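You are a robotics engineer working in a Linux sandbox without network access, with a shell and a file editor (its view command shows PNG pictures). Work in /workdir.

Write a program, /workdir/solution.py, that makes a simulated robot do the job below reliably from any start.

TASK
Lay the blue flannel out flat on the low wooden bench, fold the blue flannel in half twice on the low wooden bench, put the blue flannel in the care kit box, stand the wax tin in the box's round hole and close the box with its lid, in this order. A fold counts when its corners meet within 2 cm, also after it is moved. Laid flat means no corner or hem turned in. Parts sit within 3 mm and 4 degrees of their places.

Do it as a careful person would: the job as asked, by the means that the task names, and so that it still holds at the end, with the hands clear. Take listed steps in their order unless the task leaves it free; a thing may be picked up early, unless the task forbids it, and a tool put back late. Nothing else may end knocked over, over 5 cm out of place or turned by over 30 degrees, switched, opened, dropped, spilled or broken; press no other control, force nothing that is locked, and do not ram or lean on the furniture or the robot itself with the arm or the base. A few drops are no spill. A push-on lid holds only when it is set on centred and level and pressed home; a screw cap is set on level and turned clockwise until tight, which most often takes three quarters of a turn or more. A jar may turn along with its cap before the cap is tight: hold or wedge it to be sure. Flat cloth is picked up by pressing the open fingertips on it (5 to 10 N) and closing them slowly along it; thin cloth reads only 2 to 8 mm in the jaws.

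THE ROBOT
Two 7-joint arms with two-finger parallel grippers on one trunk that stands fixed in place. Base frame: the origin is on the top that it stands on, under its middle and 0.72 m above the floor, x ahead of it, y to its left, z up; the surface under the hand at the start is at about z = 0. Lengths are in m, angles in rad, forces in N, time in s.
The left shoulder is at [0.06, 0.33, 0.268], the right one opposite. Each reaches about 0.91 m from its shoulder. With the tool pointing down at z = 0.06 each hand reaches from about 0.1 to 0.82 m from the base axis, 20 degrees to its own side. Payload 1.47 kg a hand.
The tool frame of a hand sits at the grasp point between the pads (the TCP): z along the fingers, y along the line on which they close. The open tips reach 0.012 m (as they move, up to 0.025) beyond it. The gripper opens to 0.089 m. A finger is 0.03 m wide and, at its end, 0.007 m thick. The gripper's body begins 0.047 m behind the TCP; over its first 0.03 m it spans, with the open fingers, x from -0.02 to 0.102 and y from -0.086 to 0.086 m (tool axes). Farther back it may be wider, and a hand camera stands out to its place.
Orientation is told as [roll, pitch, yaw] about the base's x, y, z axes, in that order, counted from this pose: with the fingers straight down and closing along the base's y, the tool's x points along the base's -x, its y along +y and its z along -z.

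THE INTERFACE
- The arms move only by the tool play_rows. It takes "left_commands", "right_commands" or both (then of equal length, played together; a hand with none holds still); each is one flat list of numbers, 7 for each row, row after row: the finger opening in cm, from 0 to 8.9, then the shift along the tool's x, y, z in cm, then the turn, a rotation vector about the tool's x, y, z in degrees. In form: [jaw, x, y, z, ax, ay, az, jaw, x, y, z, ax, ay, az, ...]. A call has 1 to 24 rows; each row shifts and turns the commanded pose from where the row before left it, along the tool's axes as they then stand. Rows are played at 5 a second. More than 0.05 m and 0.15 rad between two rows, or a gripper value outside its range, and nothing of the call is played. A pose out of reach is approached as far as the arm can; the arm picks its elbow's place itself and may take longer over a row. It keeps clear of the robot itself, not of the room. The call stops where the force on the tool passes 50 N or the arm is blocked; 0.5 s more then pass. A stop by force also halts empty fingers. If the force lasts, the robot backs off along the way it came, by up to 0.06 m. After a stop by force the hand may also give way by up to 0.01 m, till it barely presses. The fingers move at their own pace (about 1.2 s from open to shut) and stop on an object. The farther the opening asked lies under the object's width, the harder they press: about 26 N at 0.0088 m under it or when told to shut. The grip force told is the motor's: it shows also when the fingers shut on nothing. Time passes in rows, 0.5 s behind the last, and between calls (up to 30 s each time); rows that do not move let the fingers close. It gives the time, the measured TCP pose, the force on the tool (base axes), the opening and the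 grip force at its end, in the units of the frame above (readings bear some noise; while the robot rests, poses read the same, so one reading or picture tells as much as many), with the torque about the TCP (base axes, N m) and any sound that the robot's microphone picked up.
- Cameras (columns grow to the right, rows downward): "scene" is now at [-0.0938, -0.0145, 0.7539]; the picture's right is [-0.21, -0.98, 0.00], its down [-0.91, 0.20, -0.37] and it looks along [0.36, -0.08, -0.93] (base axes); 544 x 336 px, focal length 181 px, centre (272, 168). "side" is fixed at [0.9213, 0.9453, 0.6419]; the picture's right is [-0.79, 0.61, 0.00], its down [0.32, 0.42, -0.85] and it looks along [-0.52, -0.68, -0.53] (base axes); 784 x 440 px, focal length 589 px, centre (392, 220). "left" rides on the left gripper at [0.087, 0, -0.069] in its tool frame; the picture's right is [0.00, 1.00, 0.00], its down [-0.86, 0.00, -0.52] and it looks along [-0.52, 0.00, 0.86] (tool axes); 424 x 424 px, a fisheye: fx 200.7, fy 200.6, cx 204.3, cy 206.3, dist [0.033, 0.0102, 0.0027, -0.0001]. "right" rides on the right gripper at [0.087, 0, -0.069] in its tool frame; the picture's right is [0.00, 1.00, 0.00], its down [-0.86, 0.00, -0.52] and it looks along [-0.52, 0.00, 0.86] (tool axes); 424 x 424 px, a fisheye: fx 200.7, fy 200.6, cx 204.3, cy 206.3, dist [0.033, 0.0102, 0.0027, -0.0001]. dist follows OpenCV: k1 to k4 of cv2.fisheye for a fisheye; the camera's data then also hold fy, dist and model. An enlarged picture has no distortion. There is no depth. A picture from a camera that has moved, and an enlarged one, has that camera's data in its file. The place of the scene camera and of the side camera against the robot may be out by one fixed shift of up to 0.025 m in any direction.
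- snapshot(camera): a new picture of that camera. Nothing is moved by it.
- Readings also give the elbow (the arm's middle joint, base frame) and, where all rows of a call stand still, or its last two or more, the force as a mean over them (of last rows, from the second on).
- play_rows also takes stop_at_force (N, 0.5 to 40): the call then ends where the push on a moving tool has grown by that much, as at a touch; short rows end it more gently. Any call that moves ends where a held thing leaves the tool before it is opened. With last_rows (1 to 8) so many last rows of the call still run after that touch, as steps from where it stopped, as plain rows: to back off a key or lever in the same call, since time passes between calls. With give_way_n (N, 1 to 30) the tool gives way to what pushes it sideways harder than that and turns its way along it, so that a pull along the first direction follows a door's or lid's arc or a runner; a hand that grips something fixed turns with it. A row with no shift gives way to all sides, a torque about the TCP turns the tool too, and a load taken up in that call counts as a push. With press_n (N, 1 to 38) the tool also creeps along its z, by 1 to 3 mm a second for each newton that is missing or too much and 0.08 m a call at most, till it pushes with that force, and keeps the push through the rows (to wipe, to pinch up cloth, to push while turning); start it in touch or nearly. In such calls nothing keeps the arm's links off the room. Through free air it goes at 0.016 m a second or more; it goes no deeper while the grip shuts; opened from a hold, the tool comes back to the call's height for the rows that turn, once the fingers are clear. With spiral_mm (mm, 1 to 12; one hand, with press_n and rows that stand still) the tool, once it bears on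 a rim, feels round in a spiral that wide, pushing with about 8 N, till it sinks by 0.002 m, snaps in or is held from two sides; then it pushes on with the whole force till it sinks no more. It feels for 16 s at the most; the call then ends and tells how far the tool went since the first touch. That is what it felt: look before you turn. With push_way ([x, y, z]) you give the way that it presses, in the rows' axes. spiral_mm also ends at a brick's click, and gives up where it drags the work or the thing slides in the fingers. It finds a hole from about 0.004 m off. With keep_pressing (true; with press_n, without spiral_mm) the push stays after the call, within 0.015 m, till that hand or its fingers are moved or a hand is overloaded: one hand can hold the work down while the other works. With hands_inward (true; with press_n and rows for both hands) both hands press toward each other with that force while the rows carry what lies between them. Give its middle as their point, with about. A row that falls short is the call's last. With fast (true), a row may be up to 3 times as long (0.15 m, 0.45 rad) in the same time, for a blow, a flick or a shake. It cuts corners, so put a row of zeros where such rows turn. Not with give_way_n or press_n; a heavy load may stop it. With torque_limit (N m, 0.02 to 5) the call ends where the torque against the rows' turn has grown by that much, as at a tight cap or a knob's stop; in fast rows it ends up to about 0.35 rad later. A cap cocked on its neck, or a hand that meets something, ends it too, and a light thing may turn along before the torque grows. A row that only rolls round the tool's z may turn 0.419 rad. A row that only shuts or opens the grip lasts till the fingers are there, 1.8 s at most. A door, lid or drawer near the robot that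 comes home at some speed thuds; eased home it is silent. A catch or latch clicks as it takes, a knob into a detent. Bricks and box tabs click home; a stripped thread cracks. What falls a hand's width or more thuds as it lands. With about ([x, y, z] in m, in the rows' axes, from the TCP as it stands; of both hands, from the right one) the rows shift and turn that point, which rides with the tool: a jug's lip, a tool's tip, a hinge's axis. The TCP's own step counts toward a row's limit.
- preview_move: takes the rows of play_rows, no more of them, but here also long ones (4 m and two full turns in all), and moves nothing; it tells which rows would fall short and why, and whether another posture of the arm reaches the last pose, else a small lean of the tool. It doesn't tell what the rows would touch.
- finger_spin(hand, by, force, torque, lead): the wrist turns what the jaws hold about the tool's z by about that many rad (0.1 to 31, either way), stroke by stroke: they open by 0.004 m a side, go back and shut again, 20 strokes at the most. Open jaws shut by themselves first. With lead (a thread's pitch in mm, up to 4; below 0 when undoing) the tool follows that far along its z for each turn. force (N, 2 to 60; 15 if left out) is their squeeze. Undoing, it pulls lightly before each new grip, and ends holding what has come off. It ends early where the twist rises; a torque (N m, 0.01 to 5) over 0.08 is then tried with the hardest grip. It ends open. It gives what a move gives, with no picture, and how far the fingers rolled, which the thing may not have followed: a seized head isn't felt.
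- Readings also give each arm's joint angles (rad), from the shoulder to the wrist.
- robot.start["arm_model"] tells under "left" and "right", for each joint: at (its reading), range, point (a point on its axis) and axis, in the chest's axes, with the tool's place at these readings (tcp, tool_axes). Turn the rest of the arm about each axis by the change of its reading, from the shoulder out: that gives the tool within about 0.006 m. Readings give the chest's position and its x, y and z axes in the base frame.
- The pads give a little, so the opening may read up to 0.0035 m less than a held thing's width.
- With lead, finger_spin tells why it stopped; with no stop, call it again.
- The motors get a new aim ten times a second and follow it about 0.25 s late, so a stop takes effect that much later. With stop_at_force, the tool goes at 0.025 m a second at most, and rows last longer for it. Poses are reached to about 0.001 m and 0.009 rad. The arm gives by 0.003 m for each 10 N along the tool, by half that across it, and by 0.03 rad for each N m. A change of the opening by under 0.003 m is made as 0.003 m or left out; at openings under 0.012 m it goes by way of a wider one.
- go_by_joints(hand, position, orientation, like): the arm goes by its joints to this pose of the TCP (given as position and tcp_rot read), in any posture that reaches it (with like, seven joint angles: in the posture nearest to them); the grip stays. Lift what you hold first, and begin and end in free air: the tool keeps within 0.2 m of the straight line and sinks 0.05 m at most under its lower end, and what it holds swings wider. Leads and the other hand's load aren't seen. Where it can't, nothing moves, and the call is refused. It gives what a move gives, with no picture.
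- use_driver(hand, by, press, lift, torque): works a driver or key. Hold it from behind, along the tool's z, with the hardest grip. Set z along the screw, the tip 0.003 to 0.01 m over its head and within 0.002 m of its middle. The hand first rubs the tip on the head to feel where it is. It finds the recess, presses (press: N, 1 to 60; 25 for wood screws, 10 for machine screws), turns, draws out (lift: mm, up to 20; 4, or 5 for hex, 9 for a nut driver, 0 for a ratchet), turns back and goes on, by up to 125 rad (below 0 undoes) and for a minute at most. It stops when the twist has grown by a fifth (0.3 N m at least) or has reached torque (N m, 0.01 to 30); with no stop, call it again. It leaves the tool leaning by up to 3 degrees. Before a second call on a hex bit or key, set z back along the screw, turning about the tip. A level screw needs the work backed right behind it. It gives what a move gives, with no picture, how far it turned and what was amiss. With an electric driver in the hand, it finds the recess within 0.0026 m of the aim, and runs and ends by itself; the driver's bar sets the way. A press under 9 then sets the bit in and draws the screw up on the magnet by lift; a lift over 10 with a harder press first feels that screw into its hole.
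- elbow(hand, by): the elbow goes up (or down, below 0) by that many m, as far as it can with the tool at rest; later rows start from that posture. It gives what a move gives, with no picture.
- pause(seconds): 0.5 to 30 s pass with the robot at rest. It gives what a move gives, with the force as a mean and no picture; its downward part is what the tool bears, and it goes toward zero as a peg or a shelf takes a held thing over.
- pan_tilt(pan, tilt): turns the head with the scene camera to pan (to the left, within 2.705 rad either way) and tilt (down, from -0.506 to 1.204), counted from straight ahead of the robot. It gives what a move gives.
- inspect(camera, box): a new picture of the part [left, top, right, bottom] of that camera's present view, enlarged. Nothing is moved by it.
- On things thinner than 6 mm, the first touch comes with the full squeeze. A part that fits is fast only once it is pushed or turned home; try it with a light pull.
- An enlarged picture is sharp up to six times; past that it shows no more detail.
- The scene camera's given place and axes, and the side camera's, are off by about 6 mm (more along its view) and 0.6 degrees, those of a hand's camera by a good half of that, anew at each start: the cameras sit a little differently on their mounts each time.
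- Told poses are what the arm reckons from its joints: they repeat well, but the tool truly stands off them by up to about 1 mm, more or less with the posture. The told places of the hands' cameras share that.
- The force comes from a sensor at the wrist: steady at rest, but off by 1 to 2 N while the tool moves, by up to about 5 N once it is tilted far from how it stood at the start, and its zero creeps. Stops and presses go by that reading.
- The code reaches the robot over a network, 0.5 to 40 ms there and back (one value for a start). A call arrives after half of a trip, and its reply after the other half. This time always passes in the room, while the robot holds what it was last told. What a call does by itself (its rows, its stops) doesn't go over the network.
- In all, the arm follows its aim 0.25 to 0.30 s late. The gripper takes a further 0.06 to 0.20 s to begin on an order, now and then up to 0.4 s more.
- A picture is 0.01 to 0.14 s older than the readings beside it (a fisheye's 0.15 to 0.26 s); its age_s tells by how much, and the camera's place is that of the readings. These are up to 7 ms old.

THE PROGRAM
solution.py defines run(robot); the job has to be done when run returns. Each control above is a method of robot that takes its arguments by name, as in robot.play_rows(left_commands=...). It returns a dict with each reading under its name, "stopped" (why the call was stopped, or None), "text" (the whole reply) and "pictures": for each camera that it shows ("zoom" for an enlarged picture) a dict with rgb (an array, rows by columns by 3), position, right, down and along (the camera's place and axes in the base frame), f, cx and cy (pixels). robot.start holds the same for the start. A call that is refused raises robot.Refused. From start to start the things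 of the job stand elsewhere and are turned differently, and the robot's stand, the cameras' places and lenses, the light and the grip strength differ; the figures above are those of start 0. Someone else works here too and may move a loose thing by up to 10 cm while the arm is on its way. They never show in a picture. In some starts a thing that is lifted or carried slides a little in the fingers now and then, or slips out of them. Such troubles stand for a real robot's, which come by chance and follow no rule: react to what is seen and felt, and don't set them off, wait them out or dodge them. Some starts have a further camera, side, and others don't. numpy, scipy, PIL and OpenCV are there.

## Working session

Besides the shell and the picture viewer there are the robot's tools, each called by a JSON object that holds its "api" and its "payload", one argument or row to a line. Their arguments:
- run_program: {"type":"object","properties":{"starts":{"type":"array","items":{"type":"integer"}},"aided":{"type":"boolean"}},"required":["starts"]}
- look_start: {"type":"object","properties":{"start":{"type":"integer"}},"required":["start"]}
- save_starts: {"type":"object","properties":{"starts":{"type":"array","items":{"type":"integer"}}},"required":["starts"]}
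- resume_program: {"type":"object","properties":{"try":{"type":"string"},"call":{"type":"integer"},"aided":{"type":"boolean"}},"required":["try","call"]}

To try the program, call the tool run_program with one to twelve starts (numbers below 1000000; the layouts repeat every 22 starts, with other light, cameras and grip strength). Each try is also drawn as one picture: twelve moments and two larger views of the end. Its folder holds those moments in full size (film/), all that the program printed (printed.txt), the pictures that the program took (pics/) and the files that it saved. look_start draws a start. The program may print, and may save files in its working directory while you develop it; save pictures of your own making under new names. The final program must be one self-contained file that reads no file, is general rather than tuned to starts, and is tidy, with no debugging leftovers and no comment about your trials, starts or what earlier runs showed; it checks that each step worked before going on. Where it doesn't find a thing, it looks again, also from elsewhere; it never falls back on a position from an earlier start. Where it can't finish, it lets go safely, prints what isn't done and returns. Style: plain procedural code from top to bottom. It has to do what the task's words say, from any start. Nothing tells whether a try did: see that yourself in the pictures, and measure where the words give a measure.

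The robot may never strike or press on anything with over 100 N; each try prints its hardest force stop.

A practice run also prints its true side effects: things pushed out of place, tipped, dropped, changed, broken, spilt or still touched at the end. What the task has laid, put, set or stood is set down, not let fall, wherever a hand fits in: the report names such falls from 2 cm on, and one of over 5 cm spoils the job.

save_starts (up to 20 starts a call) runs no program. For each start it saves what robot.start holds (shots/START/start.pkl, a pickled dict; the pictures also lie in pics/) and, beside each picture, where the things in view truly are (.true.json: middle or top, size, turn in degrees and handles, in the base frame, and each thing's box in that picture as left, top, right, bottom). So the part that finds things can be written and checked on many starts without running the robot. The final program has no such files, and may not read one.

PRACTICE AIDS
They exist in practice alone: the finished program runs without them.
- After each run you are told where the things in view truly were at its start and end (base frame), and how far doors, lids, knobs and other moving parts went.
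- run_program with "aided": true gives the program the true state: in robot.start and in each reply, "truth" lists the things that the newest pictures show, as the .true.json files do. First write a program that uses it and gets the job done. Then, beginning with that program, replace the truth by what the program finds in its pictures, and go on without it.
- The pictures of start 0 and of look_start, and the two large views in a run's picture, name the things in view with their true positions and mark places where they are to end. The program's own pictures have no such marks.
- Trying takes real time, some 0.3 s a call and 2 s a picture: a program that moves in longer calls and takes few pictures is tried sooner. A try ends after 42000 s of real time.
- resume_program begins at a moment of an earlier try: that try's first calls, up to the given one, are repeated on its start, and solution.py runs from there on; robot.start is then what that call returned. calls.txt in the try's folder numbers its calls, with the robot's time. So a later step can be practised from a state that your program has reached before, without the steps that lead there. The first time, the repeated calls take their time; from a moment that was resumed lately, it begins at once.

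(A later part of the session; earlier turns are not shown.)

```bash
cd /workdir; cp solution.py solution_080.py; cp -r src src_080; ls runs/080_start265 runs/080_start265/pics | head -60; ls -la --time-style=full-iso runs/080_start*/film.png
```

```text
runs/080_start265:
calls.txt
film
film.png
pics
printed.txt
solution.py

runs/080_start265/pics:
000_left.json
000_left.png
000_right.json
000_right.png
000_scene.json
000_scene.png
000_side.json
000_side.png
005_left.json
005_left.png
008_left.json
008_left.png
012_left.json
012_left.png
015_left.json
015_left.png
019_left.json
019_left.png
022_left.json
022_left.png
026_left.json
026_left.png
030_left.json
030_left.png
031_zoom.json
031_zoom.png
035_left.json
035_left.png
036_zoom.json
036_zoom.png
039_left.json
039_left.png
040_zoom.json
040_zoom.png
044_left.json
044_left.png
045_zoom.json
045_zoom.png
048_left.json
048_left.png
049_zoom.json
049_zoom.png
064_left.json
064_left.png
065_zoom.json
065_zoom.png
069_left.json
069_left.png
070_zoom.json
070_zoom.png
073_left.json
-rw-r--r-- 1 agent agent 1744257 1970-01-01 00:00:00.000000000 +0000 runs/080_start264/film.png
-rw-r--r-- 1 agent agent 1694530 1970-01-01 00:00:00.000000000 +0000 runs/080_start265/film.png
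-rw-r--r-- 1 agent agent 1764346 1970-01-01 00:00:00.000000000 +0000 runs/080_start266/film.png
-rw-r--r-- 1 agent agent 1697497 1970-01-01 00:00:00.000000000 +0000 runs/080_start267/film.png
-rw-r--r-- 1 agent agent 1728207 1970-01-01 00:00:00.000000000 +0000 runs/080_start268/film.png
-rw-r--r-- 1 agent agent 1769485 1970-01-01 00:00:00.000000000 +0000 runs/080_start269/film.png
-rw-r--r-- 1 agent agent 1739723 1970-01-01 00:00:00.000000000 +0000 runs/080_start270/film.png
-rw-r--r-- 1 agent agent 1756404 1970-01-01 00:00:00.000000000 +0000 runs/080_start271/film.png
-rw-r--r-- 1 agent agent 1679843 1970-01-01 00:00:00.000000000 +0000 runs/080_start272/film.png
-rw-r--r-- 1 agent agent 1680916 1970-01-01 00:00:00.000000000 +0000 runs/080_start273/film.png
-rw-r--r-- 1 agent agent 1699165 1970-01-01 00:00:00.000000000 +0000 runs/080_start274/film.png
-rw-r--r-- 1 agent agent 1680098 1970-01-01 00:00:00.000000000 +0000 runs/080_start275/film.png
```

View /workdir/runs/080_start265/film.png

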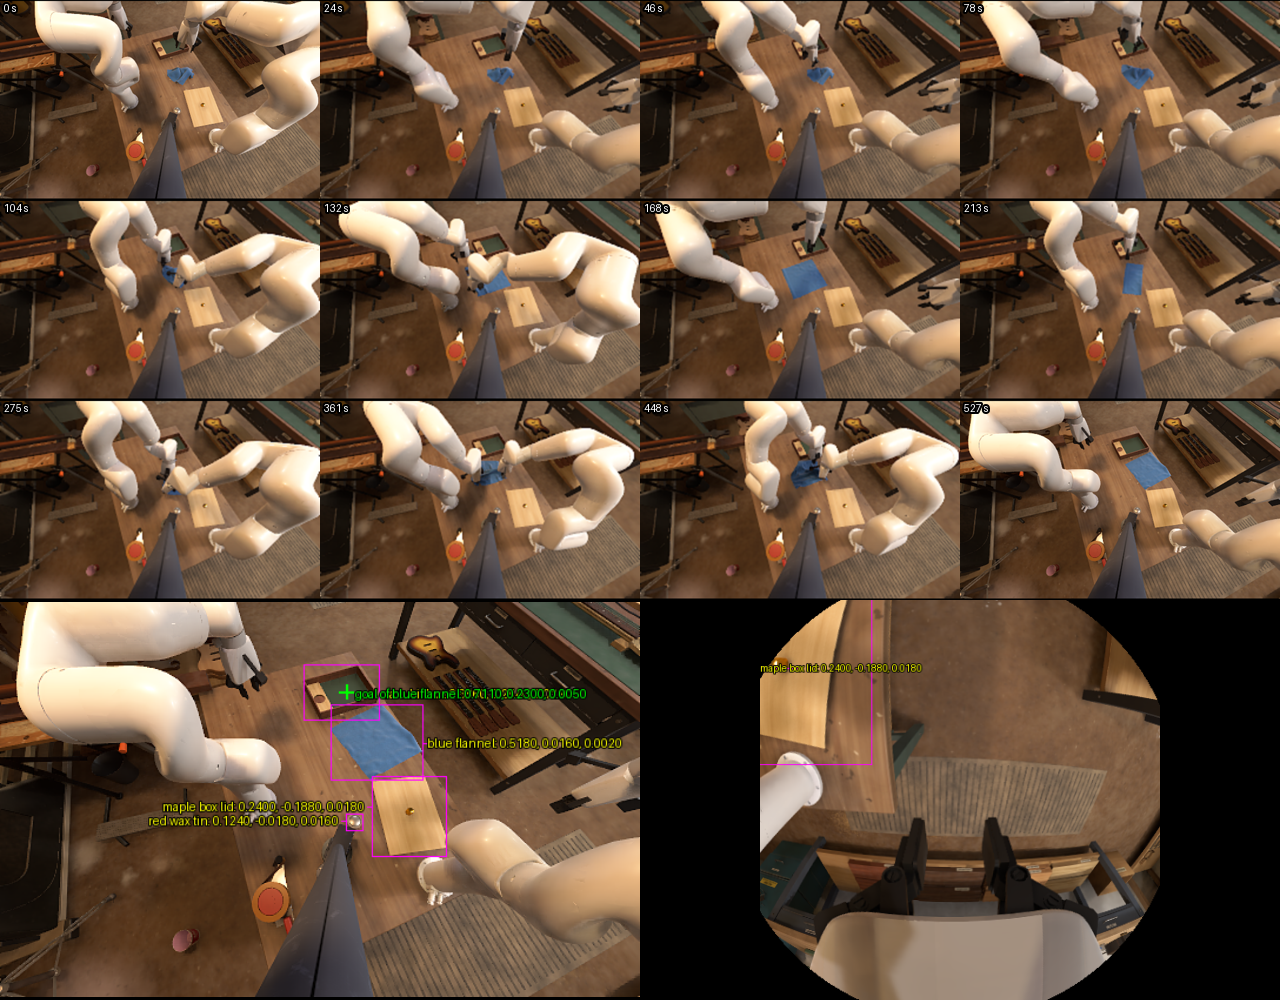

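View /workdir/runs/080_start270/film.png

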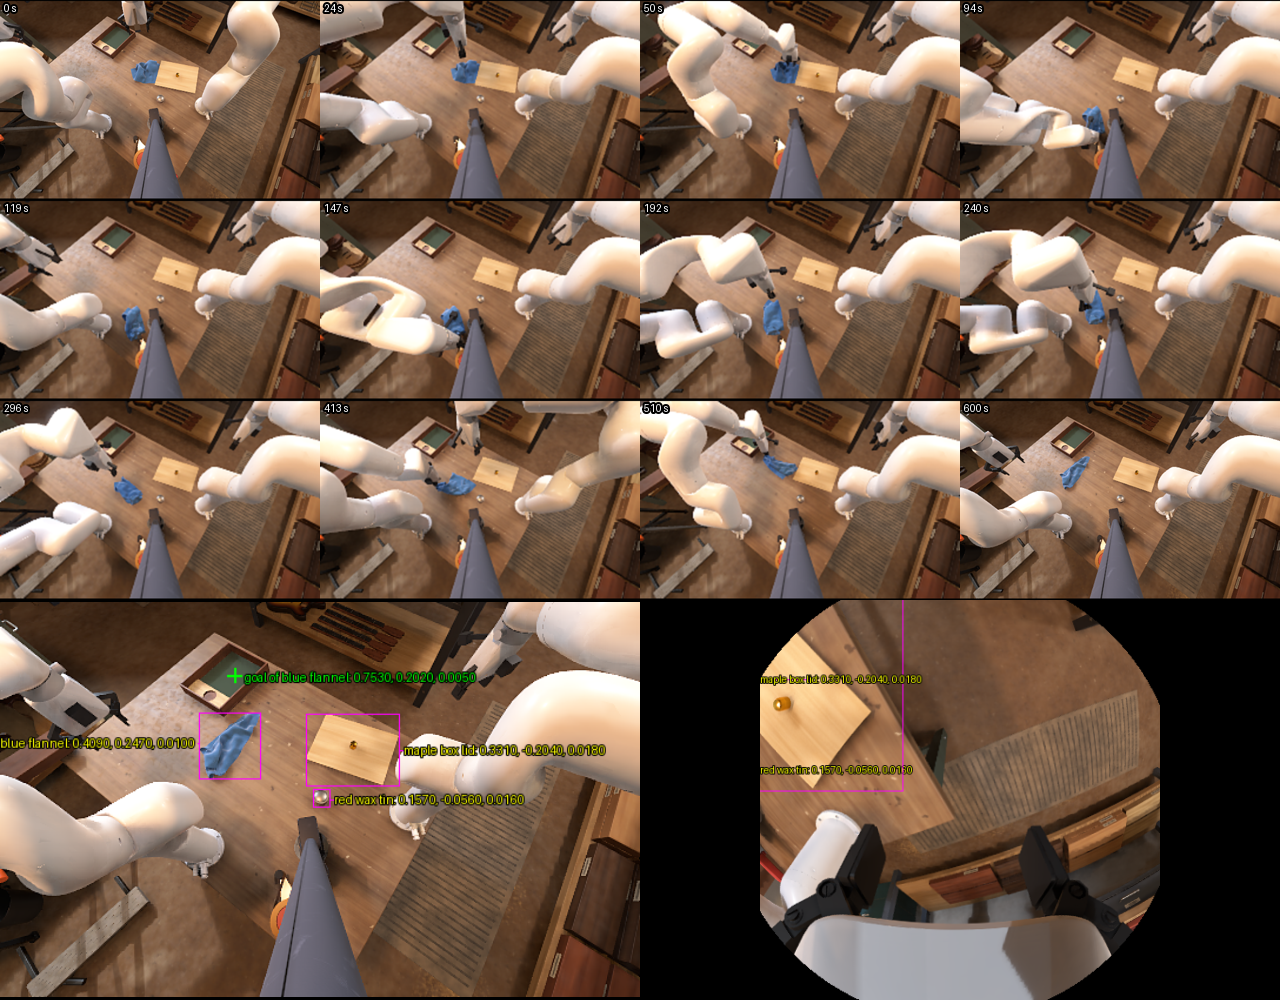

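View /workdir/runs/080_start272/film.png

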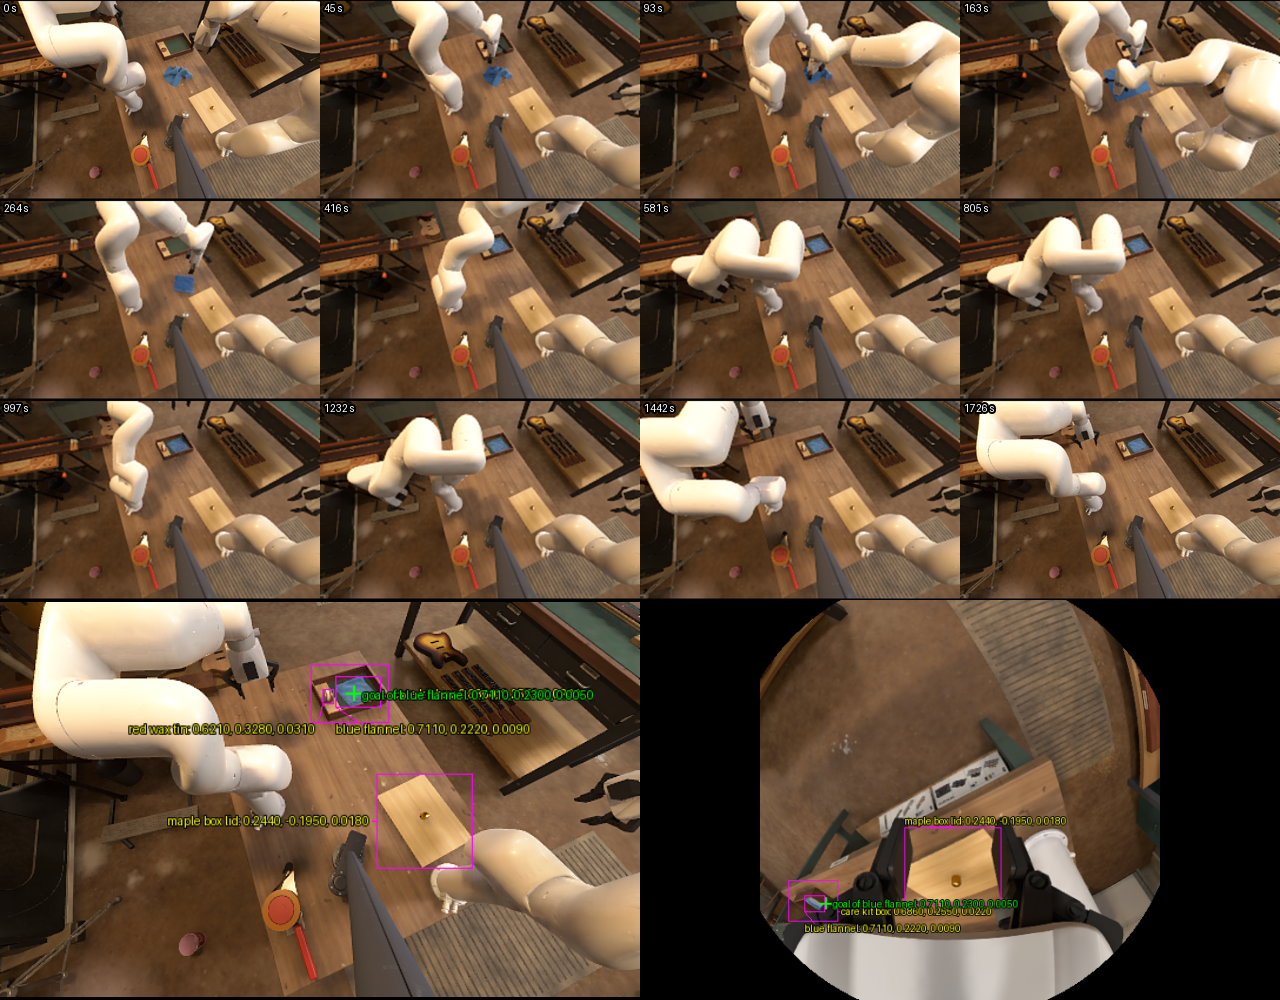

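```bash
cd /workdir; cat src/rigidact.py src/final.py src/head.py
```

```text
# ---------------------------------------------------------------- handling the tin and the lid

def grasp(grip, least, most):
    """Comes down on a thing, shuts the left hand on it and checks its width."""
    must(move({"left": changed(grip, z=grip[2] + 0.03)}))
    must(move({"left": grip}, step=0.01, stop_at_force=8))
    must(move({"left": changed(grip, jaw=0)}, rest=2))
    note_bite(["left"])
    if not least < width("left") < most:
        raise Trouble("the fingers missed")


def carry(name, path, **options):
    """Moves what the left hand holds; should it slip out, it is looked for where the hand then was."""
    stopped = move({"left": path}, **options)
    AT[name][:3] = measured("left")[[0, 1, 3]]
    must(stopped)


def seat(goal):
    """Lowers what the left hand holds to the goal, feeling for the way in if it meets an edge. Returns how far it stays above."""
    must(move({"left": changed(goal, z=goal[2] + 0.014)}, step=0.02, rest=1))
    move({"left": changed(goal, z=goal[2] - 0.004)}, step=0.002, stop_at_force=4)
    STAT.append("touch%.1f" % (1000 * (measured("left")[2] - goal[2])))
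    if measured("left")[2] > goal[2] + 0.002:
        play({"left": [measured("left")] * 3}, press_n=8, spiral_mm=5)
        STAT.append("spiral%.1f" % (1000 * (measured("left")[2] - goal[2])))
    return measured("left")[2] - goal[2]


def release():
    p = changed(measured("left"), jaw=width("left") + 0.022)
    must(move({"left": p}, rest=2))
    must(move({"left": leaned("left", changed(p, z=max(p[2] + 0.05, 0.1), toward=(0, 0)))}, step=0.02))


def height_at(xy, about, yaw, press=0, rub=0.0):
    """Presses on a top with the shut fingertips and tells how high it is. One that is too high is rubbed round, so that it drops in."""
    p = leaned("left", pose(xy, about, yaw, 0))
    travel({"left": changed(p, z=about + 0.06)})
    must(move({"left": changed(p, z=about + 0.016)}, step=0.01, jaw_step=0.02, rest=1))
    move({"left": changed(p, z=about - 0.008)}, step=0.002, stop_at_force=3)
    top = measured("left")[2]
    STAT.append("top%.1f" % (1000 * top))
    if press and (top > about + 0.0015 or not rub):
        turns = np.arange(0, 7.1, np.pi / 4) if rub else np.zeros(4)
        play({"left": [changed(p, xy=xy + by, z=top) for by in [0, 0, *(rub * heading(turns)), 0, 0]]}, press_n=press)
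        top = min(top, measured("left")[2] + 0.0003 * press)
        STAT.append("pressed%.1f" % (1000 * top))
    must(move({"left": changed(p, z=about + 0.06, jaw=0.02)}, step=0.02))
    return top


def tin_turn(end_yaw):
    """The hand's yaw at the tin: with the camera away from the mast and the fingers clear of the box."""
    tin, box = AT["tin"][:2], footprint("box")
    if point_gaps(tin, box) < 0:
        return end_yaw
    wanted = end_yaw + wrap(angle_of(-tin) - end_yaw) * (point_gaps(tin, box) > 0.1)
    yaws = within_turn("left", tin, wanted + np.radians(np.arange(-90, 91, 10)))
    return yaws[(np.minimum(shapes_gap(rectangle(tin, yaws, (0.03, 0.125)), box), 0.012) - 0.001 * np.abs(yaws - wanted)).argmax()]


def place_tin():
    """Tells whether the tin stands in the hole; if not, carries it there, low over the bench."""
    end_yaw = best_turn("left", pose(AT["box"], 0.1, AT["box"][2] + np.pi / 2, 0), 2 * np.pi)[3]
    locate("box", end_yaw)
    hole, outward = placed(AT["box"], HOLE), left_of(heading(AT["box"][2]))
    end_yaw += wrap(angle_of(outward) - end_yaw)
    locate("tin", tin_turn(end_yaw))
    tin, top, yaw = AT["tin"][:2].copy(), TIN_TOP, tin_turn(end_yaw)
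    gap = point_gaps(tin, footprint("box"))
    boxed = gap < 0
    if boxed:
        top = height_at(tin, TIN_TOP + FLOOR, end_yaw, 4 * (np.linalg.norm(tin - hole[:2]) < 0.008), 0.005)
        STAT.append("tin off%.1f" % (1000 * np.linalg.norm(tin - hole[:2])))
        if top < TIN_TOP + FLOOR + 0.0015 and np.linalg.norm(tin - hole[:2]) < 0.012:
            return True
    grip = pose(tin, top - 0.014 - 0.005 * (not boxed), yaw, 0.078)
    must(move({"left": changed(grip, z=0.08)}))
    grasp(grip, 0.046, 0.056)
    ready = pose(hole[:2] + 0.087 * outward, 0.03, end_yaw, 0)
    if boxed:
        path = [changed(grip, z=0.07, jaw=0), changed(ready, z=0.07)]
    else:
        clear = tin + unit(tin - AT["box"][:2]) * 1.5 * max(0.07 - gap, 0)
        along = heading(AT["box"][2]) * np.clip((clear - ready[:2]) @ heading(AT["box"][2]), -0.19, 0.19)
        path = [changed(grip, z=0.03, jaw=0), changed(grip, xy=clear, z=0.03, jaw=0), changed(ready, xy=ready[:2] + along)]
    carry("tin", path + [ready], step=0.03, rest=1)
    TAG[0] = "tin held"
    pic, hand = picture("left"), measured("left")
    held, plain = fit_rings([pic], np.r_[hand[:2], 0, hand[2] + top - grip[2]], lifts=np.arange(-0.008, 0.005, 0.002))
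    hole, plainer = fit_rings([pic], np.r_[hole[:2], 0, INSERT], (HOLE_RADIUS,))
    foot = held[3] - TIN_TOP - hand[2]
    STAT.append("held x%.1f z%.1f s%.2f/%.2f" % ((held[:2] - hand[:2]) @ outward * 1000, foot * 1000, plain, plainer))
    if min(plain, plainer) < 0.5 or np.linalg.norm(held[:2] - hand[:2]) > 0.0055:
        raise Trouble("the tin has slid in the fingers")
    goal = leaned("left", pose(hole[:2] + hand[:2] - held[:2], FLOOR - foot, hand[3], 0))
    carry("tin", [changed(p, z=RIM + 0.005 - foot) for p in (ready, goal)], step=0.035)
    seat(goal)
    release()
    return False


def lid_turns():
    """The hand's yaws at the lid and at the box, with the lid's short side along the hand's x."""
    options = []
    for k, m in product(range(-4, 3), range(-4, 3)):
        path = [pose(AT["lid"], 0.1, AT["lid"][2] + k * np.pi, 0), pose(AT["box"], 0.1, AT["box"][2] + m * np.pi, 0)]
        options.append((10 * min(wrist_room("left", path), 0.9) - abs(path[1][3] - path[0][3]), path[0][3], path[1][3]))
    return max(options)[1:]


def see_lid():
    """Measures the lid from two places, with its height and its tilt. Returns the hand's yaw at the lid."""
    pic = locate("lid", lid_turns()[0])
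    TAG[0] = "lid close"
    yaw = lid_turns()[0]
    near = look_from("left", leaned("left", pose(AT["lid"], AT["lid"][3] + 0.11, yaw, OPEN)))
    lid, share = fit_lid([pic, near], AT["lid"], np.eye(6))
    check("lid", lid, share)
    if share < 0.5:
        raise Trouble("the lid is not where it was")
    AT["lid"] = lid
    return lid_turns()[0]


def place_lid():
    """Tells whether the lid sits on the box; if not, sets it on, or else down in front of the box for a new start."""
    if point_gaps(AT["lid"][:2], footprint("box")) > 0.05:
        locate("box", lid_turns()[1])
    yaw, lid = see_lid(), AT["lid"].copy()
    end_yaw, on_bench = lid_turns()[1], lid[3] < LID_TOP + 0.005
    STAT.append("lid z%.1f t%.1f" % (1000 * lid[3], np.degrees(np.hypot(*lid[4:]))))
    if abs(lid[3] - LID_SEATED) < 0.008 and np.hypot(*lid[4:]) < 0.05:
        spot = lid[:2] + 0.04 * unit(SHOULDER["left"] - lid[:2])
        if height_at(spot, LID_SEATED, angle_of(lid[:2] - spot) - np.pi / 2, 12) < LID_SEATED + 0.0018:
            return True
    grip = leaned("left", pose(placed(lid, [0, 0, 0.005]), max(lid[3], LID_TOP) + 0.005 if not on_bench else LID_TOP + 0.005, yaw, 0.06))
    must(move({"left": changed(grip, z=grip[2] + 0.06)}))
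    grasp(grip, 0.012, 0.028)
    toward = heading(AT["box"][2]) * np.sign(heading(AT["box"][2]) @ AT["box"][:2])
    ready = pose(AT["box"][:2] - 0.27 * toward, 0.035, end_yaw, 0)
    goal = leaned("left", pose(AT["box"], LID_SEATED + 0.005, end_yaw, 0))
    if on_bench:
        carry("lid", [changed(grip, z=0.035, jaw=0), ready], step=0.025, turn=0.08, rest=1)
        TAG[0] = "lid held"
        pic, hand = picture("left"), measured("left")
        held, share = fit_lid([pic], np.r_[hand[:2], hand[3], hand[2] - 0.005, 0, 0], np.vstack([np.r_[heading(hand[3]), 0, 0, 0, 0], np.eye(6)[2:5]]),
                              (0.007, 0.002))
        check("lid", held, share)
        off = held[:2] - hand[:2]
        STAT.append("held x%.1f z%.1f a%.1f s%.2f" % (off @ heading(hand[3]) * 1000, (held[3] - hand[2] + 0.005) * 1000, np.degrees(held[2] - hand[3]), share))
        if share < 0.75 or held[3] < hand[2] - 0.009 or np.linalg.norm(off) > 0.005:
            raise Trouble("the lid has slid in the fingers")
        goal = changed(goal, xy=goal[:2] - off, yaw=end_yaw - held[2] + hand[3])
        carry("lid", [changed(ready, z=0.09), changed(goal, z=0.09)], step=0.03)
        if seat(goal) < 0.0035:
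            AT["lid"] = np.r_[AT["box"][:3], LID_SEATED, 0, 0]
            release()
            return False
    carry("lid", [changed(measured("left"), z=0.095), changed(ready, z=0.095), ready], step=0.025)
    AT["lid"][3:] = LID_TOP, 0, 0
    free_hands()
    return False


# ---------------------------------------------------------------- the job

def run(robot):
    ROBOT.update(robot.start, robot=robot)
    undone = ["folding the flannel and putting it in the box", "standing the tin in its hole", "closing the box"]
    try:
        persist(survey)
        STAT.append("@%.0f\n" % ROBOT["clock"])
        pack_flannel()
        STAT.append("@%.0f\n" % ROBOT["clock"])
        undone.pop(0)
        persist(place_tin)
        stack_stat()
        STAT.append("@%.0f\n" % ROBOT["clock"])
        undone.pop(0)
        persist(place_lid)
        STAT.append("@%.0f\n" % ROBOT["clock"])
        print("Done: the flannel and the tin are in the box and the lid is on.")
    except (GivenUp, *MISHAPS) as reason:
        note_trouble(reason)
        print("Not done: %s (%s)." % (", ".join(undone), reason))
    try:
        free_hands()
        travel({})
    except Trouble as trouble:
        print("The hands could not be parked: %s." % trouble)
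    log("STAT", *STAT)
from itertools import combinations, permutations, product

import cv2
import numpy as np
from scipy.ndimage import gaussian_filter1d, map_coordinates, maximum_filter1d
from scipy.optimize import least_squares
from scipy.spatial.transform import Rotation as Rot

HALF_PX = 0.5
HANDS = ("left", "right")
SHOULDER = {"left": np.array([0.06, 0.33]), "right": np.array([0.06, -0.33])}
FINGERS_DOWN = np.diag([-1.0, 1.0, -1.0])
TIP = 0.025                      # the shut fingertips lie this far beyond the TCP
OPEN = 0.089
SIDE = 0.295                     # of the square flannel
ABSENT = 9.0                     # the height, in a plan, of a hand that is not there yet
BOXED = 3                        # the flannel's stage after 0, 1 and 2 folds
PATIENCE = 1200                  # s; after this the flannel isn't laid out again

ROBOT = {}                       # the robot and its newest readings
JAW = {"left": OPEN, "right": OPEN}
AT = {"creases": []}             # where the things were last seen, and how the flannel lies


class Trouble(Exception):
    """A step that could not be finished."""


class Undone(Exception):
    """The flannel has to be laid out anew."""


class GivenUp(Exception):
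    """A part of the job that can't be done."""


MISHAPS = (Trouble, ValueError, IndexError, cv2.error)       # the last three: a picture that makes no sense
```

```bash
cd /workdir; for d in $(ls runs | sed 's/_.*//' | sort -u | tail -42); do n=$(ls -d runs/${d}_* | wc -l); f=$(ls -d runs/${d}_* | head -1); t=$(for x in runs/${d}_*/calls.txt; do tail -1 $x | grep -o '[0-9.]* s' | head -1; done | sort -n | tail -1); echo "$d n=$n $(stat -c %y $f | cut -c12-19) $t $f"; done; head -3 runs/080_start272/calls.txt; sed -n '205,275p' runs/080_start272/calls.txt | cut -c1-150
```

```text
036 n=1 13:43:56 215.3 s runs/036_start4
037 n=12 13:43:58 532.8 s runs/037_start0
038 n=12 13:43:59 507.8 s runs/038_start12
039 n=12 13:44:04 452.9 s runs/039_start10
040 n=12 13:44:06 626.3 s runs/040_start10
041 n=1 13:44:08 6.6 s runs/041_start0
042 n=1 13:44:08 6.6 s runs/042_start1
043 n=12 13:44:08 547.1 s runs/043_start10
044 n=12 13:44:10 608.2 s runs/044_start10
045 n=12 13:44:12 625.1 s runs/045_start10
046 n=12 13:44:14 663.3 s runs/046_start0
047 n=12 13:44:16 429.5 s runs/047_start1
048 n=12 13:44:18 326.8 s runs/048_start1
049 n=1 13:44:19 8.6 s runs/049_start1
050 n=1 13:44:19 8.6 s runs/050_start2
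051 n=1 13:44:19 267.1 s runs/051_start13
052 n=1 13:44:21 272.2 s runs/052_start13
053 n=12 13:44:22 386.9 s runs/053_start26
054 n=1 13:44:23 252.5 s runs/054_start13
055 n=1 13:44:23 277.0 s runs/055_start13
056 n=12 13:44:25 374.6 s runs/056_start44
057 n=1 13:44:26 271.4 s runs/057_start13
058 n=1 13:44:26 280.1 s runs/058_start13
059 n=12 13:44:28 900.2 s runs/059_start68
060 n=1 13:44:30 292.1 s runs/060_start13
061 n=1 13:44:31 282.9 s runs/061_start13
062 n=1 13:44:31 308.2 s runs/062_start13
063 n=1 13:44:33 258.3 s runs/063_start13
064 n=12 13:44:33 421.7 s runs/064_start88
065 n=1 13:44:35 241.0 s runs/065_start13
066 n=1 13:44:35 243.0 s runs/066_start13
067 n=2 13:48:38 4.5 s runs/067_start110
068 n=2 13:49:45 4.5 s runs/068_start114
069 n=12 14:24:53 432.5 s runs/069_start110
070 n=12 15:49:05 329.4 s runs/070_start132
072 n=12 17:03:51 457.6 s runs/072_start154
074 n=12 17:54:55 438.5 s runs/074_start176
075 n=12 18:59:29 562.9 s runs/075_start199
076 n=12 19:52:15 369.0 s runs/076_start220
077 n=3 20:04:19 37.7 s runs/077_start26
079 n=12 20:42:22 327.3 s runs/079_start242
080 n=12 21:29:24 1726.1 s runs/080_start264
1 3.4 s go_by_joints
2 5.4 s go_by_joints
3 7.0 s play_rows
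205 319.2 s play_rows
206 322.4 s play_rows
207 323.9 s go_by_joints
208 325.7 s play_rows
209 325.7 s snapshot
210 328.4 s go_by_joints
211 329.9 s play_rows
212 330.0 s snapshot
213 333.1 s go_by_joints
214 333.9 s play_rows
215 333.9 s snapshot
216 336.2 s go_by_joints
217 337.8 s play_rows
218 337.9 s snapshot
219 340.2 s go_by_joints
220 341.8 s play_rows
221 341.8 s snapshot
222 345.9 s go_by_joints
223 346.6 s play_rows
224 346.7 s snapshot
225 349.1 s go_by_joints
226 349.9 s play_rows
227 349.9 s snapshot
228 352.2 s go_by_joints
229 353.0 s play_rows
230 353.1 s snapshot
231 360.2 s go_by_joints
232 361.0 s play_rows
233 361.1 s snapshot
234 365.8 s go_by_joints
235 366.6 s play_rows
236 366.6 s snapshot
237 369.0 s go_by_joints
238 370.6 s play_rows
239 370.6 s snapshot
240 372.8 s go_by_joints
241 374.4 s play_rows
242 374.4 s snapshot
243 378.4 s go_by_joints
244 379.2 s play_rows
245 379.2 s snapshot
246 382.5 s go_by_joints
247 384.0 s play_rows
248 384.1 s snapshot
249 386.4 s go_by_joints
250 387.1 s play_rows
251 387.2 s snapshot
252 393.9 s go_by_joints
253 394.7 s play_rows
254 394.7 s snapshot
255 399.5 s go_by_joints
256 400.3 s play_rows
257 400.3 s snapshot
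258 402.0 s go_by_joints
259 402.8 s play_rows
260 402.8 s snapshot
261 405.0 s go_by_joints
262 406.6 s play_rows
263 406.6 s snapshot
264 410.4 s go_by_joints
265 411.2 s play_rows
266 411.2 s snapshot
267 414.5 s go_by_joints
268 416.1 s play_rows
269 416.1 s snapshot
270 418.4 s go_by_joints
271 419.2 s play_rows
272 419.2 s snapshot
273 426.3 s go_by_joints
274 427.1 s play_rows
275 427.1 s snapshot
```

```bash
cd /workdir; cat src/find.py; sed -n 95,160p src/rigid.py; for d in runs/079_start*; do echo $d; awk '/STAT/{f=1} f' $d/log.txt | grep -E "^ *[0-9]+s s2|pressed w" | sed 's/.*z[0-9]*: //' | cut -c1-110; done
```

```text
# ---------------------------------------------------------------- looking for things

SWEEPS = ([(0.69, 0.27), (0.47, 0.05), (0.25, -0.17)], [(0.3, 0.45), (0.55, -0.05), (0.22, 0.02)])
MIDDLE = np.array([0.45, 0.05])


def sweep(k):
    """Pictures of the whole bench, from high up."""
    TAG[0] = "sweep"
    return [look_down(xy, 0.42, -2.4, ahead=0.04) for xy in SWEEPS[k % 2]]


def guess(name, pics, centre, half):
    """A thing's place in these pictures, or None. The lid may lie on the bench, on the box or against it."""
    rough, fit, heights = {"box": (rough_box, fit_box, [RIM]), "lid": (rough_lid, fit_lid, [LID_TOP, LID_SEATED, 0.03]),
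                           "tin": (rough_tin, fit_rings, [TIN_TOP, TIN_TOP + 0.01])}[name]
    best, most = None, -1.0
    for z in [None] * (name == "box" and name in AT) + heights:
        place = rough(pics, centre, half, z) if z else AT[name]
        if place is not None:
            place, share = fit(pics, place)
            best, most = (place, share) if share > most else (best, most)
        if most > 0.7:
            break
    return best, most


def search(name, pics=None):
    """The rough place of a thing, wherever on the bench it is."""
    for k in range(4):
        pics = pics or sweep(k)
        if name == "flannel":
            views = [view for view in (cloth_view(pic, pic["position"], 0.45) for pic in pics) if view]
            place = max(views, key=lambda view: view["area"] * (1 + view["whole"]))["centre"] if views else None
        else:
            place = guess(name, pics, MIDDLE, 0.55)[0]
        if place is not None:
            return place
        pics = None
    raise Trouble("the %s is nowhere to be seen" % name)


def locate(name, yaw=None):
    """Measures the box, the lid or the tin from above; returns that picture."""
    for k in range(5):
        TAG[0] = name
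        pic = look_down(AT[name], 0.22 if name == "tin" else 0.33, yaw, aside=(0, 0, 0.03, -0.03, 0)[k])
        place, share = guess(name, [pic], AT[name], 0.3)
        if place is None or (k == 2 and share < 0.4):
            AT[name] = search(name)
            continue
        if name == "tin":
            check(name, place, share)
            TAG[0] = "tin zoom"
            place, share = fit_rings([enlarged(pic, np.c_[rectangle(place, 0, (0.11, 0.11)), np.full(4, place[3])])], place)
        moved, AT[name] = np.linalg.norm(place[:2] - AT[name][:2]), place
        check(name, place, share)
        if moved < 0.03 and share > (0.5 if k < 3 else 0.25):
            return pic
    raise Trouble("could not measure the " + name)


def margin_round(outline, margin):
    out = outline - outline.mean(0)
    return np.c_[outline + margin * out / np.linalg.norm(out, axis=1)[:, None], np.zeros(len(out))]


def see_flannel(height):
    """A view of the whole flannel from above, from an enlarged picture if that shows it whole."""
    for _ in range(5):
        TAG[0] = "flannel"
        z = 0.012 if "box" in AT and point_gaps(AT["flannel"], footprint("box")) < 0 else 0.002
        view = cloth_view(look_down(AT["flannel"], height), AT["flannel"], z=z)
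        if view is None:
            AT["flannel"] = search("flannel")
            continue
        AT["flannel"] = (view["outline"].min(0) + view["outline"].max(0)) / 2
        if view["whole"]:
            TAG[0] = "zoom"
            close = cloth_view(enlarged(view["pic"], margin_round(view["outline"], 0.02)), AT["flannel"], z=z)
            return close if close and close["whole"] else view
        height = min(height + 0.06, 0.45)
    raise Trouble("could not see the whole flannel")


def circle(hand, outline, enlarge=True):
    """Plain and enlarged pictures of what lies within an outline, from up to four sides."""
    centre, radius = cv2.minEnclosingCircle(outline.astype(np.float32))
    centre, height = np.array(centre), np.clip(2 * radius + 0.05, 0.28, 0.4)
    turns = angle_of(centre - SHOULDER[hand]) - 1.0 - 0.95 * np.arange(4)
    plain, close = [], []
    for yaw, ahead, aside, higher in zip(turns, (0.07, 0.04, 0.03, 0.08), (0.06, -0.06, 0.06, -0.06), (0.04, 0, 0, 0.04)):
        p = look_pose(hand, centre, height + higher, yaw, ahead, aside)
        if holds(other(hand)) and route_gap([(hand, p)]) < 0.015:
            continue
        TAG[0] = "survey"
        plain.append(look_from(hand, p))
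        TAG[0] = "close"
        if enlarge:
            close.append(enlarged(plain[-1], margin_round(outline, 0.02)))
    if not MOUNT[hand].any():
        calibrate(hand, ROBOT["bench pictures"] + plain, centre)
        ROBOT["bench pictures"] += plain
    return plain, close


def corners_around(hand, outline):
    """The likely corners of the flannel within an outline, and the flannel's own outline."""
    plain, close = ([view for view in (cloth_view(pic, outline.mean(0), 0.32) for pic in pics) if view] for pics in circle(hand, outline))
    if not plain:
        raise Trouble("the flannel is not where it was")
    corners = likely_corners(close)
    note_corners(corners)
    return corners, max(plain, key=lambda view: view["area"] * (1 + view["whole"]))["outline"]


def find_things(pics):
    for name in ("box", "lid", "tin"):
        AT[name] = search(name, pics)
        check(name, AT[name], 1)


def survey():
    """Finds all four things, and how the left camera sits on its hand."""
    pics = sweep(0)
    learn_bench(pics)
    ROBOT["bench pictures"] = list(pics)
    AT["flannel"] = search("flannel", pics)
    for k in range(3):
        circle("left", rectangle(AT["flannel"] + 0.1 * np.sign(k) * heading(2.5 * k), 0, (0.2, 0.2)), enlarge=False)
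        if MOUNT["left"].any():
            find_things(pics)
            return True
    raise Trouble("could not find how the camera sits on the hand")
        scores.append(np.maximum(square, 0) * np.sqrt(mean_over(wood, (np.abs(u) < 0.1) & (np.abs(v - 0.1) < 0.035)).clip(0, 1)))
    return best_of(scores, points, yaws, z, 0.3)


def ringed(colour, cell, radii):
    """For each cell, how well the edges around it run along circles of these radii, on all sides."""
    u, v = patch_axes(0.032, cell, 0)
    angle, ring = np.arctan2(v, u), sum(np.exp(-((np.hypot(u, v) - radius) / (2 * cell)) ** 2) for radius in radii)
    slope = cv2.Sobel(colour, -1, 0, 1) + 1j * cv2.Sobel(colour, -1, 1, 0)
    twice = (slope**2).sum(2) / ((np.abs(slope) ** 2).sum(2) + 0.12)
    quarters = [ring * (np.floor(angle / (np.pi / 2)) % 4 == k) for k in range(4)]
    scores = [sum(cv2.filter2D(part, -1, quarter * wave / quarter.sum()) for part, wave in ((twice.real, np.cos(2 * angle)), (twice.imag, np.sin(2 * angle))))
              for quarter in quarters]
    return np.sort(scores, 0)[:3].mean(0)


def rough_tin(pics, centre, half, z):
    """A ringed disc of bare metal, which is less brown than the wood around it."""
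    colour, points = mosaic(pics, centre, half, z, 0.002)
    u, v = patch_axes(0.04, 0.002, 0)
    metal = stands_out(np.clip(colour @ BLUISH, -0.4, 0.4), u, v, np.hypot(u, v) - TIN_RADIUS, 0.01)
    return best_of([ringed(colour, 0.002, TIN_RINGS) * ramp(metal, 0.02, 0.1)], points, [0], z, 0.33)


def fit_rings(pics, place, radii=TIN_RINGS, lifts=(0.0,)):
    """The middle of the tin's top or of the hole, within 2 cm of a place, and how plainly it shows."""
    best = place, 0.0
    for lift in lifts:
        image, _, points = top_view(min(pics, key=lambda pic: np.linalg.norm(pic["position"][:2] - place[:2])), place, 0.052, place[3] + lift, 0.0005)
        score = ringed(np.log(cv2.GaussianBlur(image, (0, 0), 1.0) + 3), 0.0005, radii)[64:-64, 64:-64]
        x, y, z = points[64:-64, 64:-64].reshape(-1, 3)[score.argmax()]
        best = max(best, (np.array([x, y, 0, z, 0, 0]), score.max() / 0.6), key=lambda found: found[1])
    return best


def placed(place, local):
    """Points given in a thing's own axes, in the base frame."""
    turn = Rot.from_euler("z", place[2]) * Rot.from_rotvec([place[4], place[5], 0])
    return np.asarray(local, float) @ turn.as_matrix().T + place[[0, 1, 3]]


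def rectangle_edges(size):
    """Points along the sides of a rectangle, and their outward normals."""
    points, normals = [], []
    for normal in ([1, 0], [0, 1], [-1, 0], [0, -1]):
        way = left_of(np.array(normal))
        reach = np.abs(way) @ size / 2 - 0.012
        for along in np.linspace(-reach, reach, 22):
            points.append([*(normal * size / 2 + along * way), 0])
            normals.append([*normal, 0])
    return np.array(points), np.array(normals, float)


def find_steps(pic, points, normals, reach, tint):
    """For each point, the pixel nearby along its normal where the tint falls most sharply."""
    along = np.arange(-reach - 0.004, reach + 0.004, 0.0004)
    across = np.cross(normals, [0, 0, 1])[:, None, None] * np.linspace(-0.002, 0.002, 3)[:, None]
    uv = project(pic, points[:, None, None] + normals[:, None, None] * along[:, None, None] + across)
    colours = np.stack([map_coordinates(pic["rgb"][..., c].astype(float), [uv[..., 1], uv[..., 0]], order=1).mean(2) for c in range(3)], -1)
    step = -gaussian_filter1d(np.log(colours + 3) @ tint, min(1.5 + 300 * reach, 4.0), axis=1, order=1)
    top = step[:, 10:-10].argmax(1) + 10
    offsets = [along[k] + 0.0004 * np.clip(peak_offset(*row[k - 1:k + 2]), -1, 1) for row, k in zip(step, top)]
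    seen = clear_view(pic, uv[:, [10, -10], 1]).all(1)
    return project(pic, points + normals * np.array(offsets)[:, None]), seen, step.max(1) > 0.003


runs/079_start242
L159 0(-10 1 z1) 1(5 -4 z11) 2(10 -0 z11) 3(-5 3 z3) l4.0 
    pressed w0.0 top31 0(-0 0 z6) 1(2 -3 z18) 2(5 -0 z18) 3(-7 3 z8)
runs/079_start243
runs/079_start246
L161 0(-6 1 z1) 1(-0 -2 z7) 2(12 -1 z14) 3(-6 3 z3) l6.4 
    pressed w0.0 top29 0(-0 1 z6) 1(-6 -1 z13) 2(6 -2 z22) 3(0 2 z8)
runs/079_start247
L157 0(-6 -1 z1) 1(2 1 z9) 2(7 1 z8) 3(-4 -1 z3) l5.5 
    pressed w0.0 top25 0(2 1 z6) 1(-9 2 z16) 2(4 -1 z19) 3(3 -1 z9)
runs/079_start251
L161 0(-5 -1 z1) 1(-1 0 z9) 2(9 -0 z13) 3(-3 1 z3) l6.4 
    pressed w0.0 top24 0(2 -1 z6) 1(-8 1 z14) 2(4 -1 z18) 3(2 -0 z8)
runs/079_start253
L160 0(-8 -2 z1) 1(5 -0 z9) 2(9 2 z9) 3(-6 1 z3) l4.3 
    pressed w0.0 top27 0(2 -3 z6) 1(-3 3 z16) 2(0 3 z16) 3(2 -3 z10)
runs/079_start255
L161 0(-12 -0 z1) 1(8 -2 z8) 2(12 -1 z7) 3(-8 3 z3) l6.0 
    pressed w0.0 top34 0(-9 2 z6) 1(8 -2 z14) 2(11 -1 z13) 3(-10 1 z8)
runs/079_start256
L159 0(-9 -2 z1) 1(5 1 z7) 2(10 1 z2) 3(-7 -1 z2) l6.7 
    pressed w0.0 top28 0(-3 0 z6) 1(1 0 z13) 2(5 -0 z8) 3(-2 -0 z8)
runs/079_start259
L158 0(-8 -1 z1) 1(4 -0 z9) 2(8 -1 z9) 3(-4 2 z3) l7.3 
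    pressed w0.0 top22 0(1 0 z6) 1(-5 0 z17) 2(3 -2 z18) 3(1 2 z9)
runs/079_start260
L159 0(-9 3 z1) 1(6 -7 z10) 2(9 -0 z10) 3(-6 4 z3) l3.9 
    pressed w0.0 top29 0(0 0 z6) 1(0 -2 z19) 2(-1 0 z18) 3(0 2 z8)
runs/079_start261
L158 0(-5 -2 z1) 1(2 2 z8) 2(6 0 z8) 3(-3 0 z3) l6.4 
    pressed w0.0 top22 0(-0 0 z6) 1(-4 1 z16) 2(3 -1 z17) 3(1 0 z9)
runs/079_start263
L157 0(15 0 z1) 1(-25 1 z9) 2(-6 -2 z25) 3(16 0 z3) l4.7 
    pressed w0.0 top28 0(-0 -2 z6) 1(-6 4 z15) 2(7 0 z13) 3(0 -2 z8)
```

```bash
cd /workdir; sed -n '178,206p' runs/080_start272/calls.txt | tr '\n' ';'; echo; ls runs/080_start272/pics | grep png | awk -F_ '$1>=175 && $1<=235' | tr '\n' ' '; for d in runs/075_start*; do echo $d; awk '/STAT/{f=1} f' $d/log.txt | grep -E "pressed w|tin off" | sed 's/.*\(0([-0-9]* [-0-9]* z[0-9]*) 1(.*\)/\1/' | cut -c1-80; done; python3 - <<'EOF'
import glob
from PIL import Image
fs=[f for f in sorted(glob.glob('runs/080_start272/pics/*.png')) if 185<=int(f.split('/')[-1].split('_')[0])<=240][:15]
W=Image.new('RGB',(5*360,3*360))
from PIL import ImageDraw
for i,f in enumerate(fs):
    im=Image.open(f).convert('RGB').resize((360,360)); ImageDraw.Draw(im).text((5,5),f.split('/')[-1],fill=(255,255,0)); W.paste(im,(i%5*360,i//5*360))
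W.save('/tmp/a.png')
EOF
```

```text
178 285.2 s play_rows;179 285.2 s snapshot;180 285.4 s inspect;181 286.4 s go_by_joints;182 287.2 s play_rows;183 287.2 s snapshot;184 288.9 s go_by_joints;185 290.5 s play_rows;186 292.3 s play_rows;187 294.1 s play_rows;188 296.1 s play_rows;189 297.3 s go_by_joints;190 299.3 s play_rows;191 299.4 s snapshot;192 302.3 s go_by_joints;193 303.1 s play_rows;194 303.1 s snapshot;195 303.6 s inspect;196 304.6 s play_rows;197 305.4 s play_rows;198 307.2 s play_rows;199 309.0 s play_rows;200 314.4 s play_rows;201 314.4 s snapshot;202 316.0 s play_rows;203 316.4 s play_rows;204 317.6 s play_rows;205 319.2 s play_rows;206 322.4 s play_rows;
192_left.png 193_zoom.png 196_left.png 210_left.png 211_zoom.png 214_left.png 223_left.png 226_left.png 227_zoom.png 234_left.png runs/075_start199
0(7 0 z6) 1(-21 4 z15) 2(7 -5 z22) 3(7 1 z8) @300
0(7 -0 z6) 1(-20 4 z15) 2(7 -5 z22) 3(7 1 z8) @443
runs/075_start200
0(4 2 z6) 1(-13 -3 z22) 2(7 -2 z22) 3(2 2 z10) @335
0(4 2 z6) 1(-13 -3 z22) 2(7 -2 z22) 3(2 2 z10) @389
runs/075_start201
0(0 4 z6) 1(-5 -2 z17) 2(5 -4 z20) 3(-0 3 z9) @329
0(1 4 z6) 1(-5 -2 z17) 2(5 -5 z20) 3(-1 3 z9) @372
runs/075_start204
0(2 4 z7) 1(-9 -2 z20) 2(4 -6 z21) 3(3 4 z9) @372
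0(2 3 z7) 1(-9 -2 z20) 2(4 -5 z21) 3(3 4 z9) @435
runs/075_start205
0(4 -1 z6) 1(-3 -1 z17) 2(-2 3 z17) 3(1 -1 z9) @300
0(4 -1 z6) 1(-3 -1 z17) 2(-2 3 z17) 3(1 -1 z9) @369
runs/075_start206
0(1 -1 z6) 1(1 0 z17) 2(4 1 z17) 3(-6 -1 z10) @284
0(1 -1 z6) 1(1 0 z17) 2(4 1 z17) 3(-6 -1 z10) @325
runs/075_start208
0(3 3 z6) 1(-9 -5 z21) 2(5 -1 z20) 3(1 2 z8) @354
0(3 3 z6) 1(-9 -4 z21) 2(5 -2 z20) 3(2 3 z8) @452
runs/075_start210
0(-7 1 z6) 1(6 -4 z18) 2(10 -3 z17) 3(-8 6 z6) @427
0(-7 1 z6) 1(5 -4 z18) 2(9 -3 z17) 3(-7 6 z6) @494
runs/075_start211
0(-2 7 z6) 1(-2 -6 z17) 2(5 -6 z19) 3(-1 5 z8) @296
0(-2 7 z6) 1(-2 -7 z17) 2(4 -6 z19) 3(-1 5 z8) @350
runs/075_start213
0(1 2 z6) 1(-5 -1 z15) 2(4 -2 z19) 3(-1 2 z10) @378
0(1 2 z6) 1(-5 -1 z15) 2(4 -2 z19) 3(-1 2 z10) @418
runs/075_start214
0(-1 2 z6) 1(-4 -4 z19) 2(3 -0 z21) 3(1 2 z9) @296
0(-0 1 z6) 1(-4 -4 z19) 2(3 -0 z21) 3(1 3 z9) @378
runs/075_start218
0(2 1 z6) 1(-6 1 z16) 2(4 -2 z19) 3(1 1 z8) @306
0(1 1 z6) 1(-6 0 z16) 2(4 -2 z19) 3(1 1 z8) @363
```

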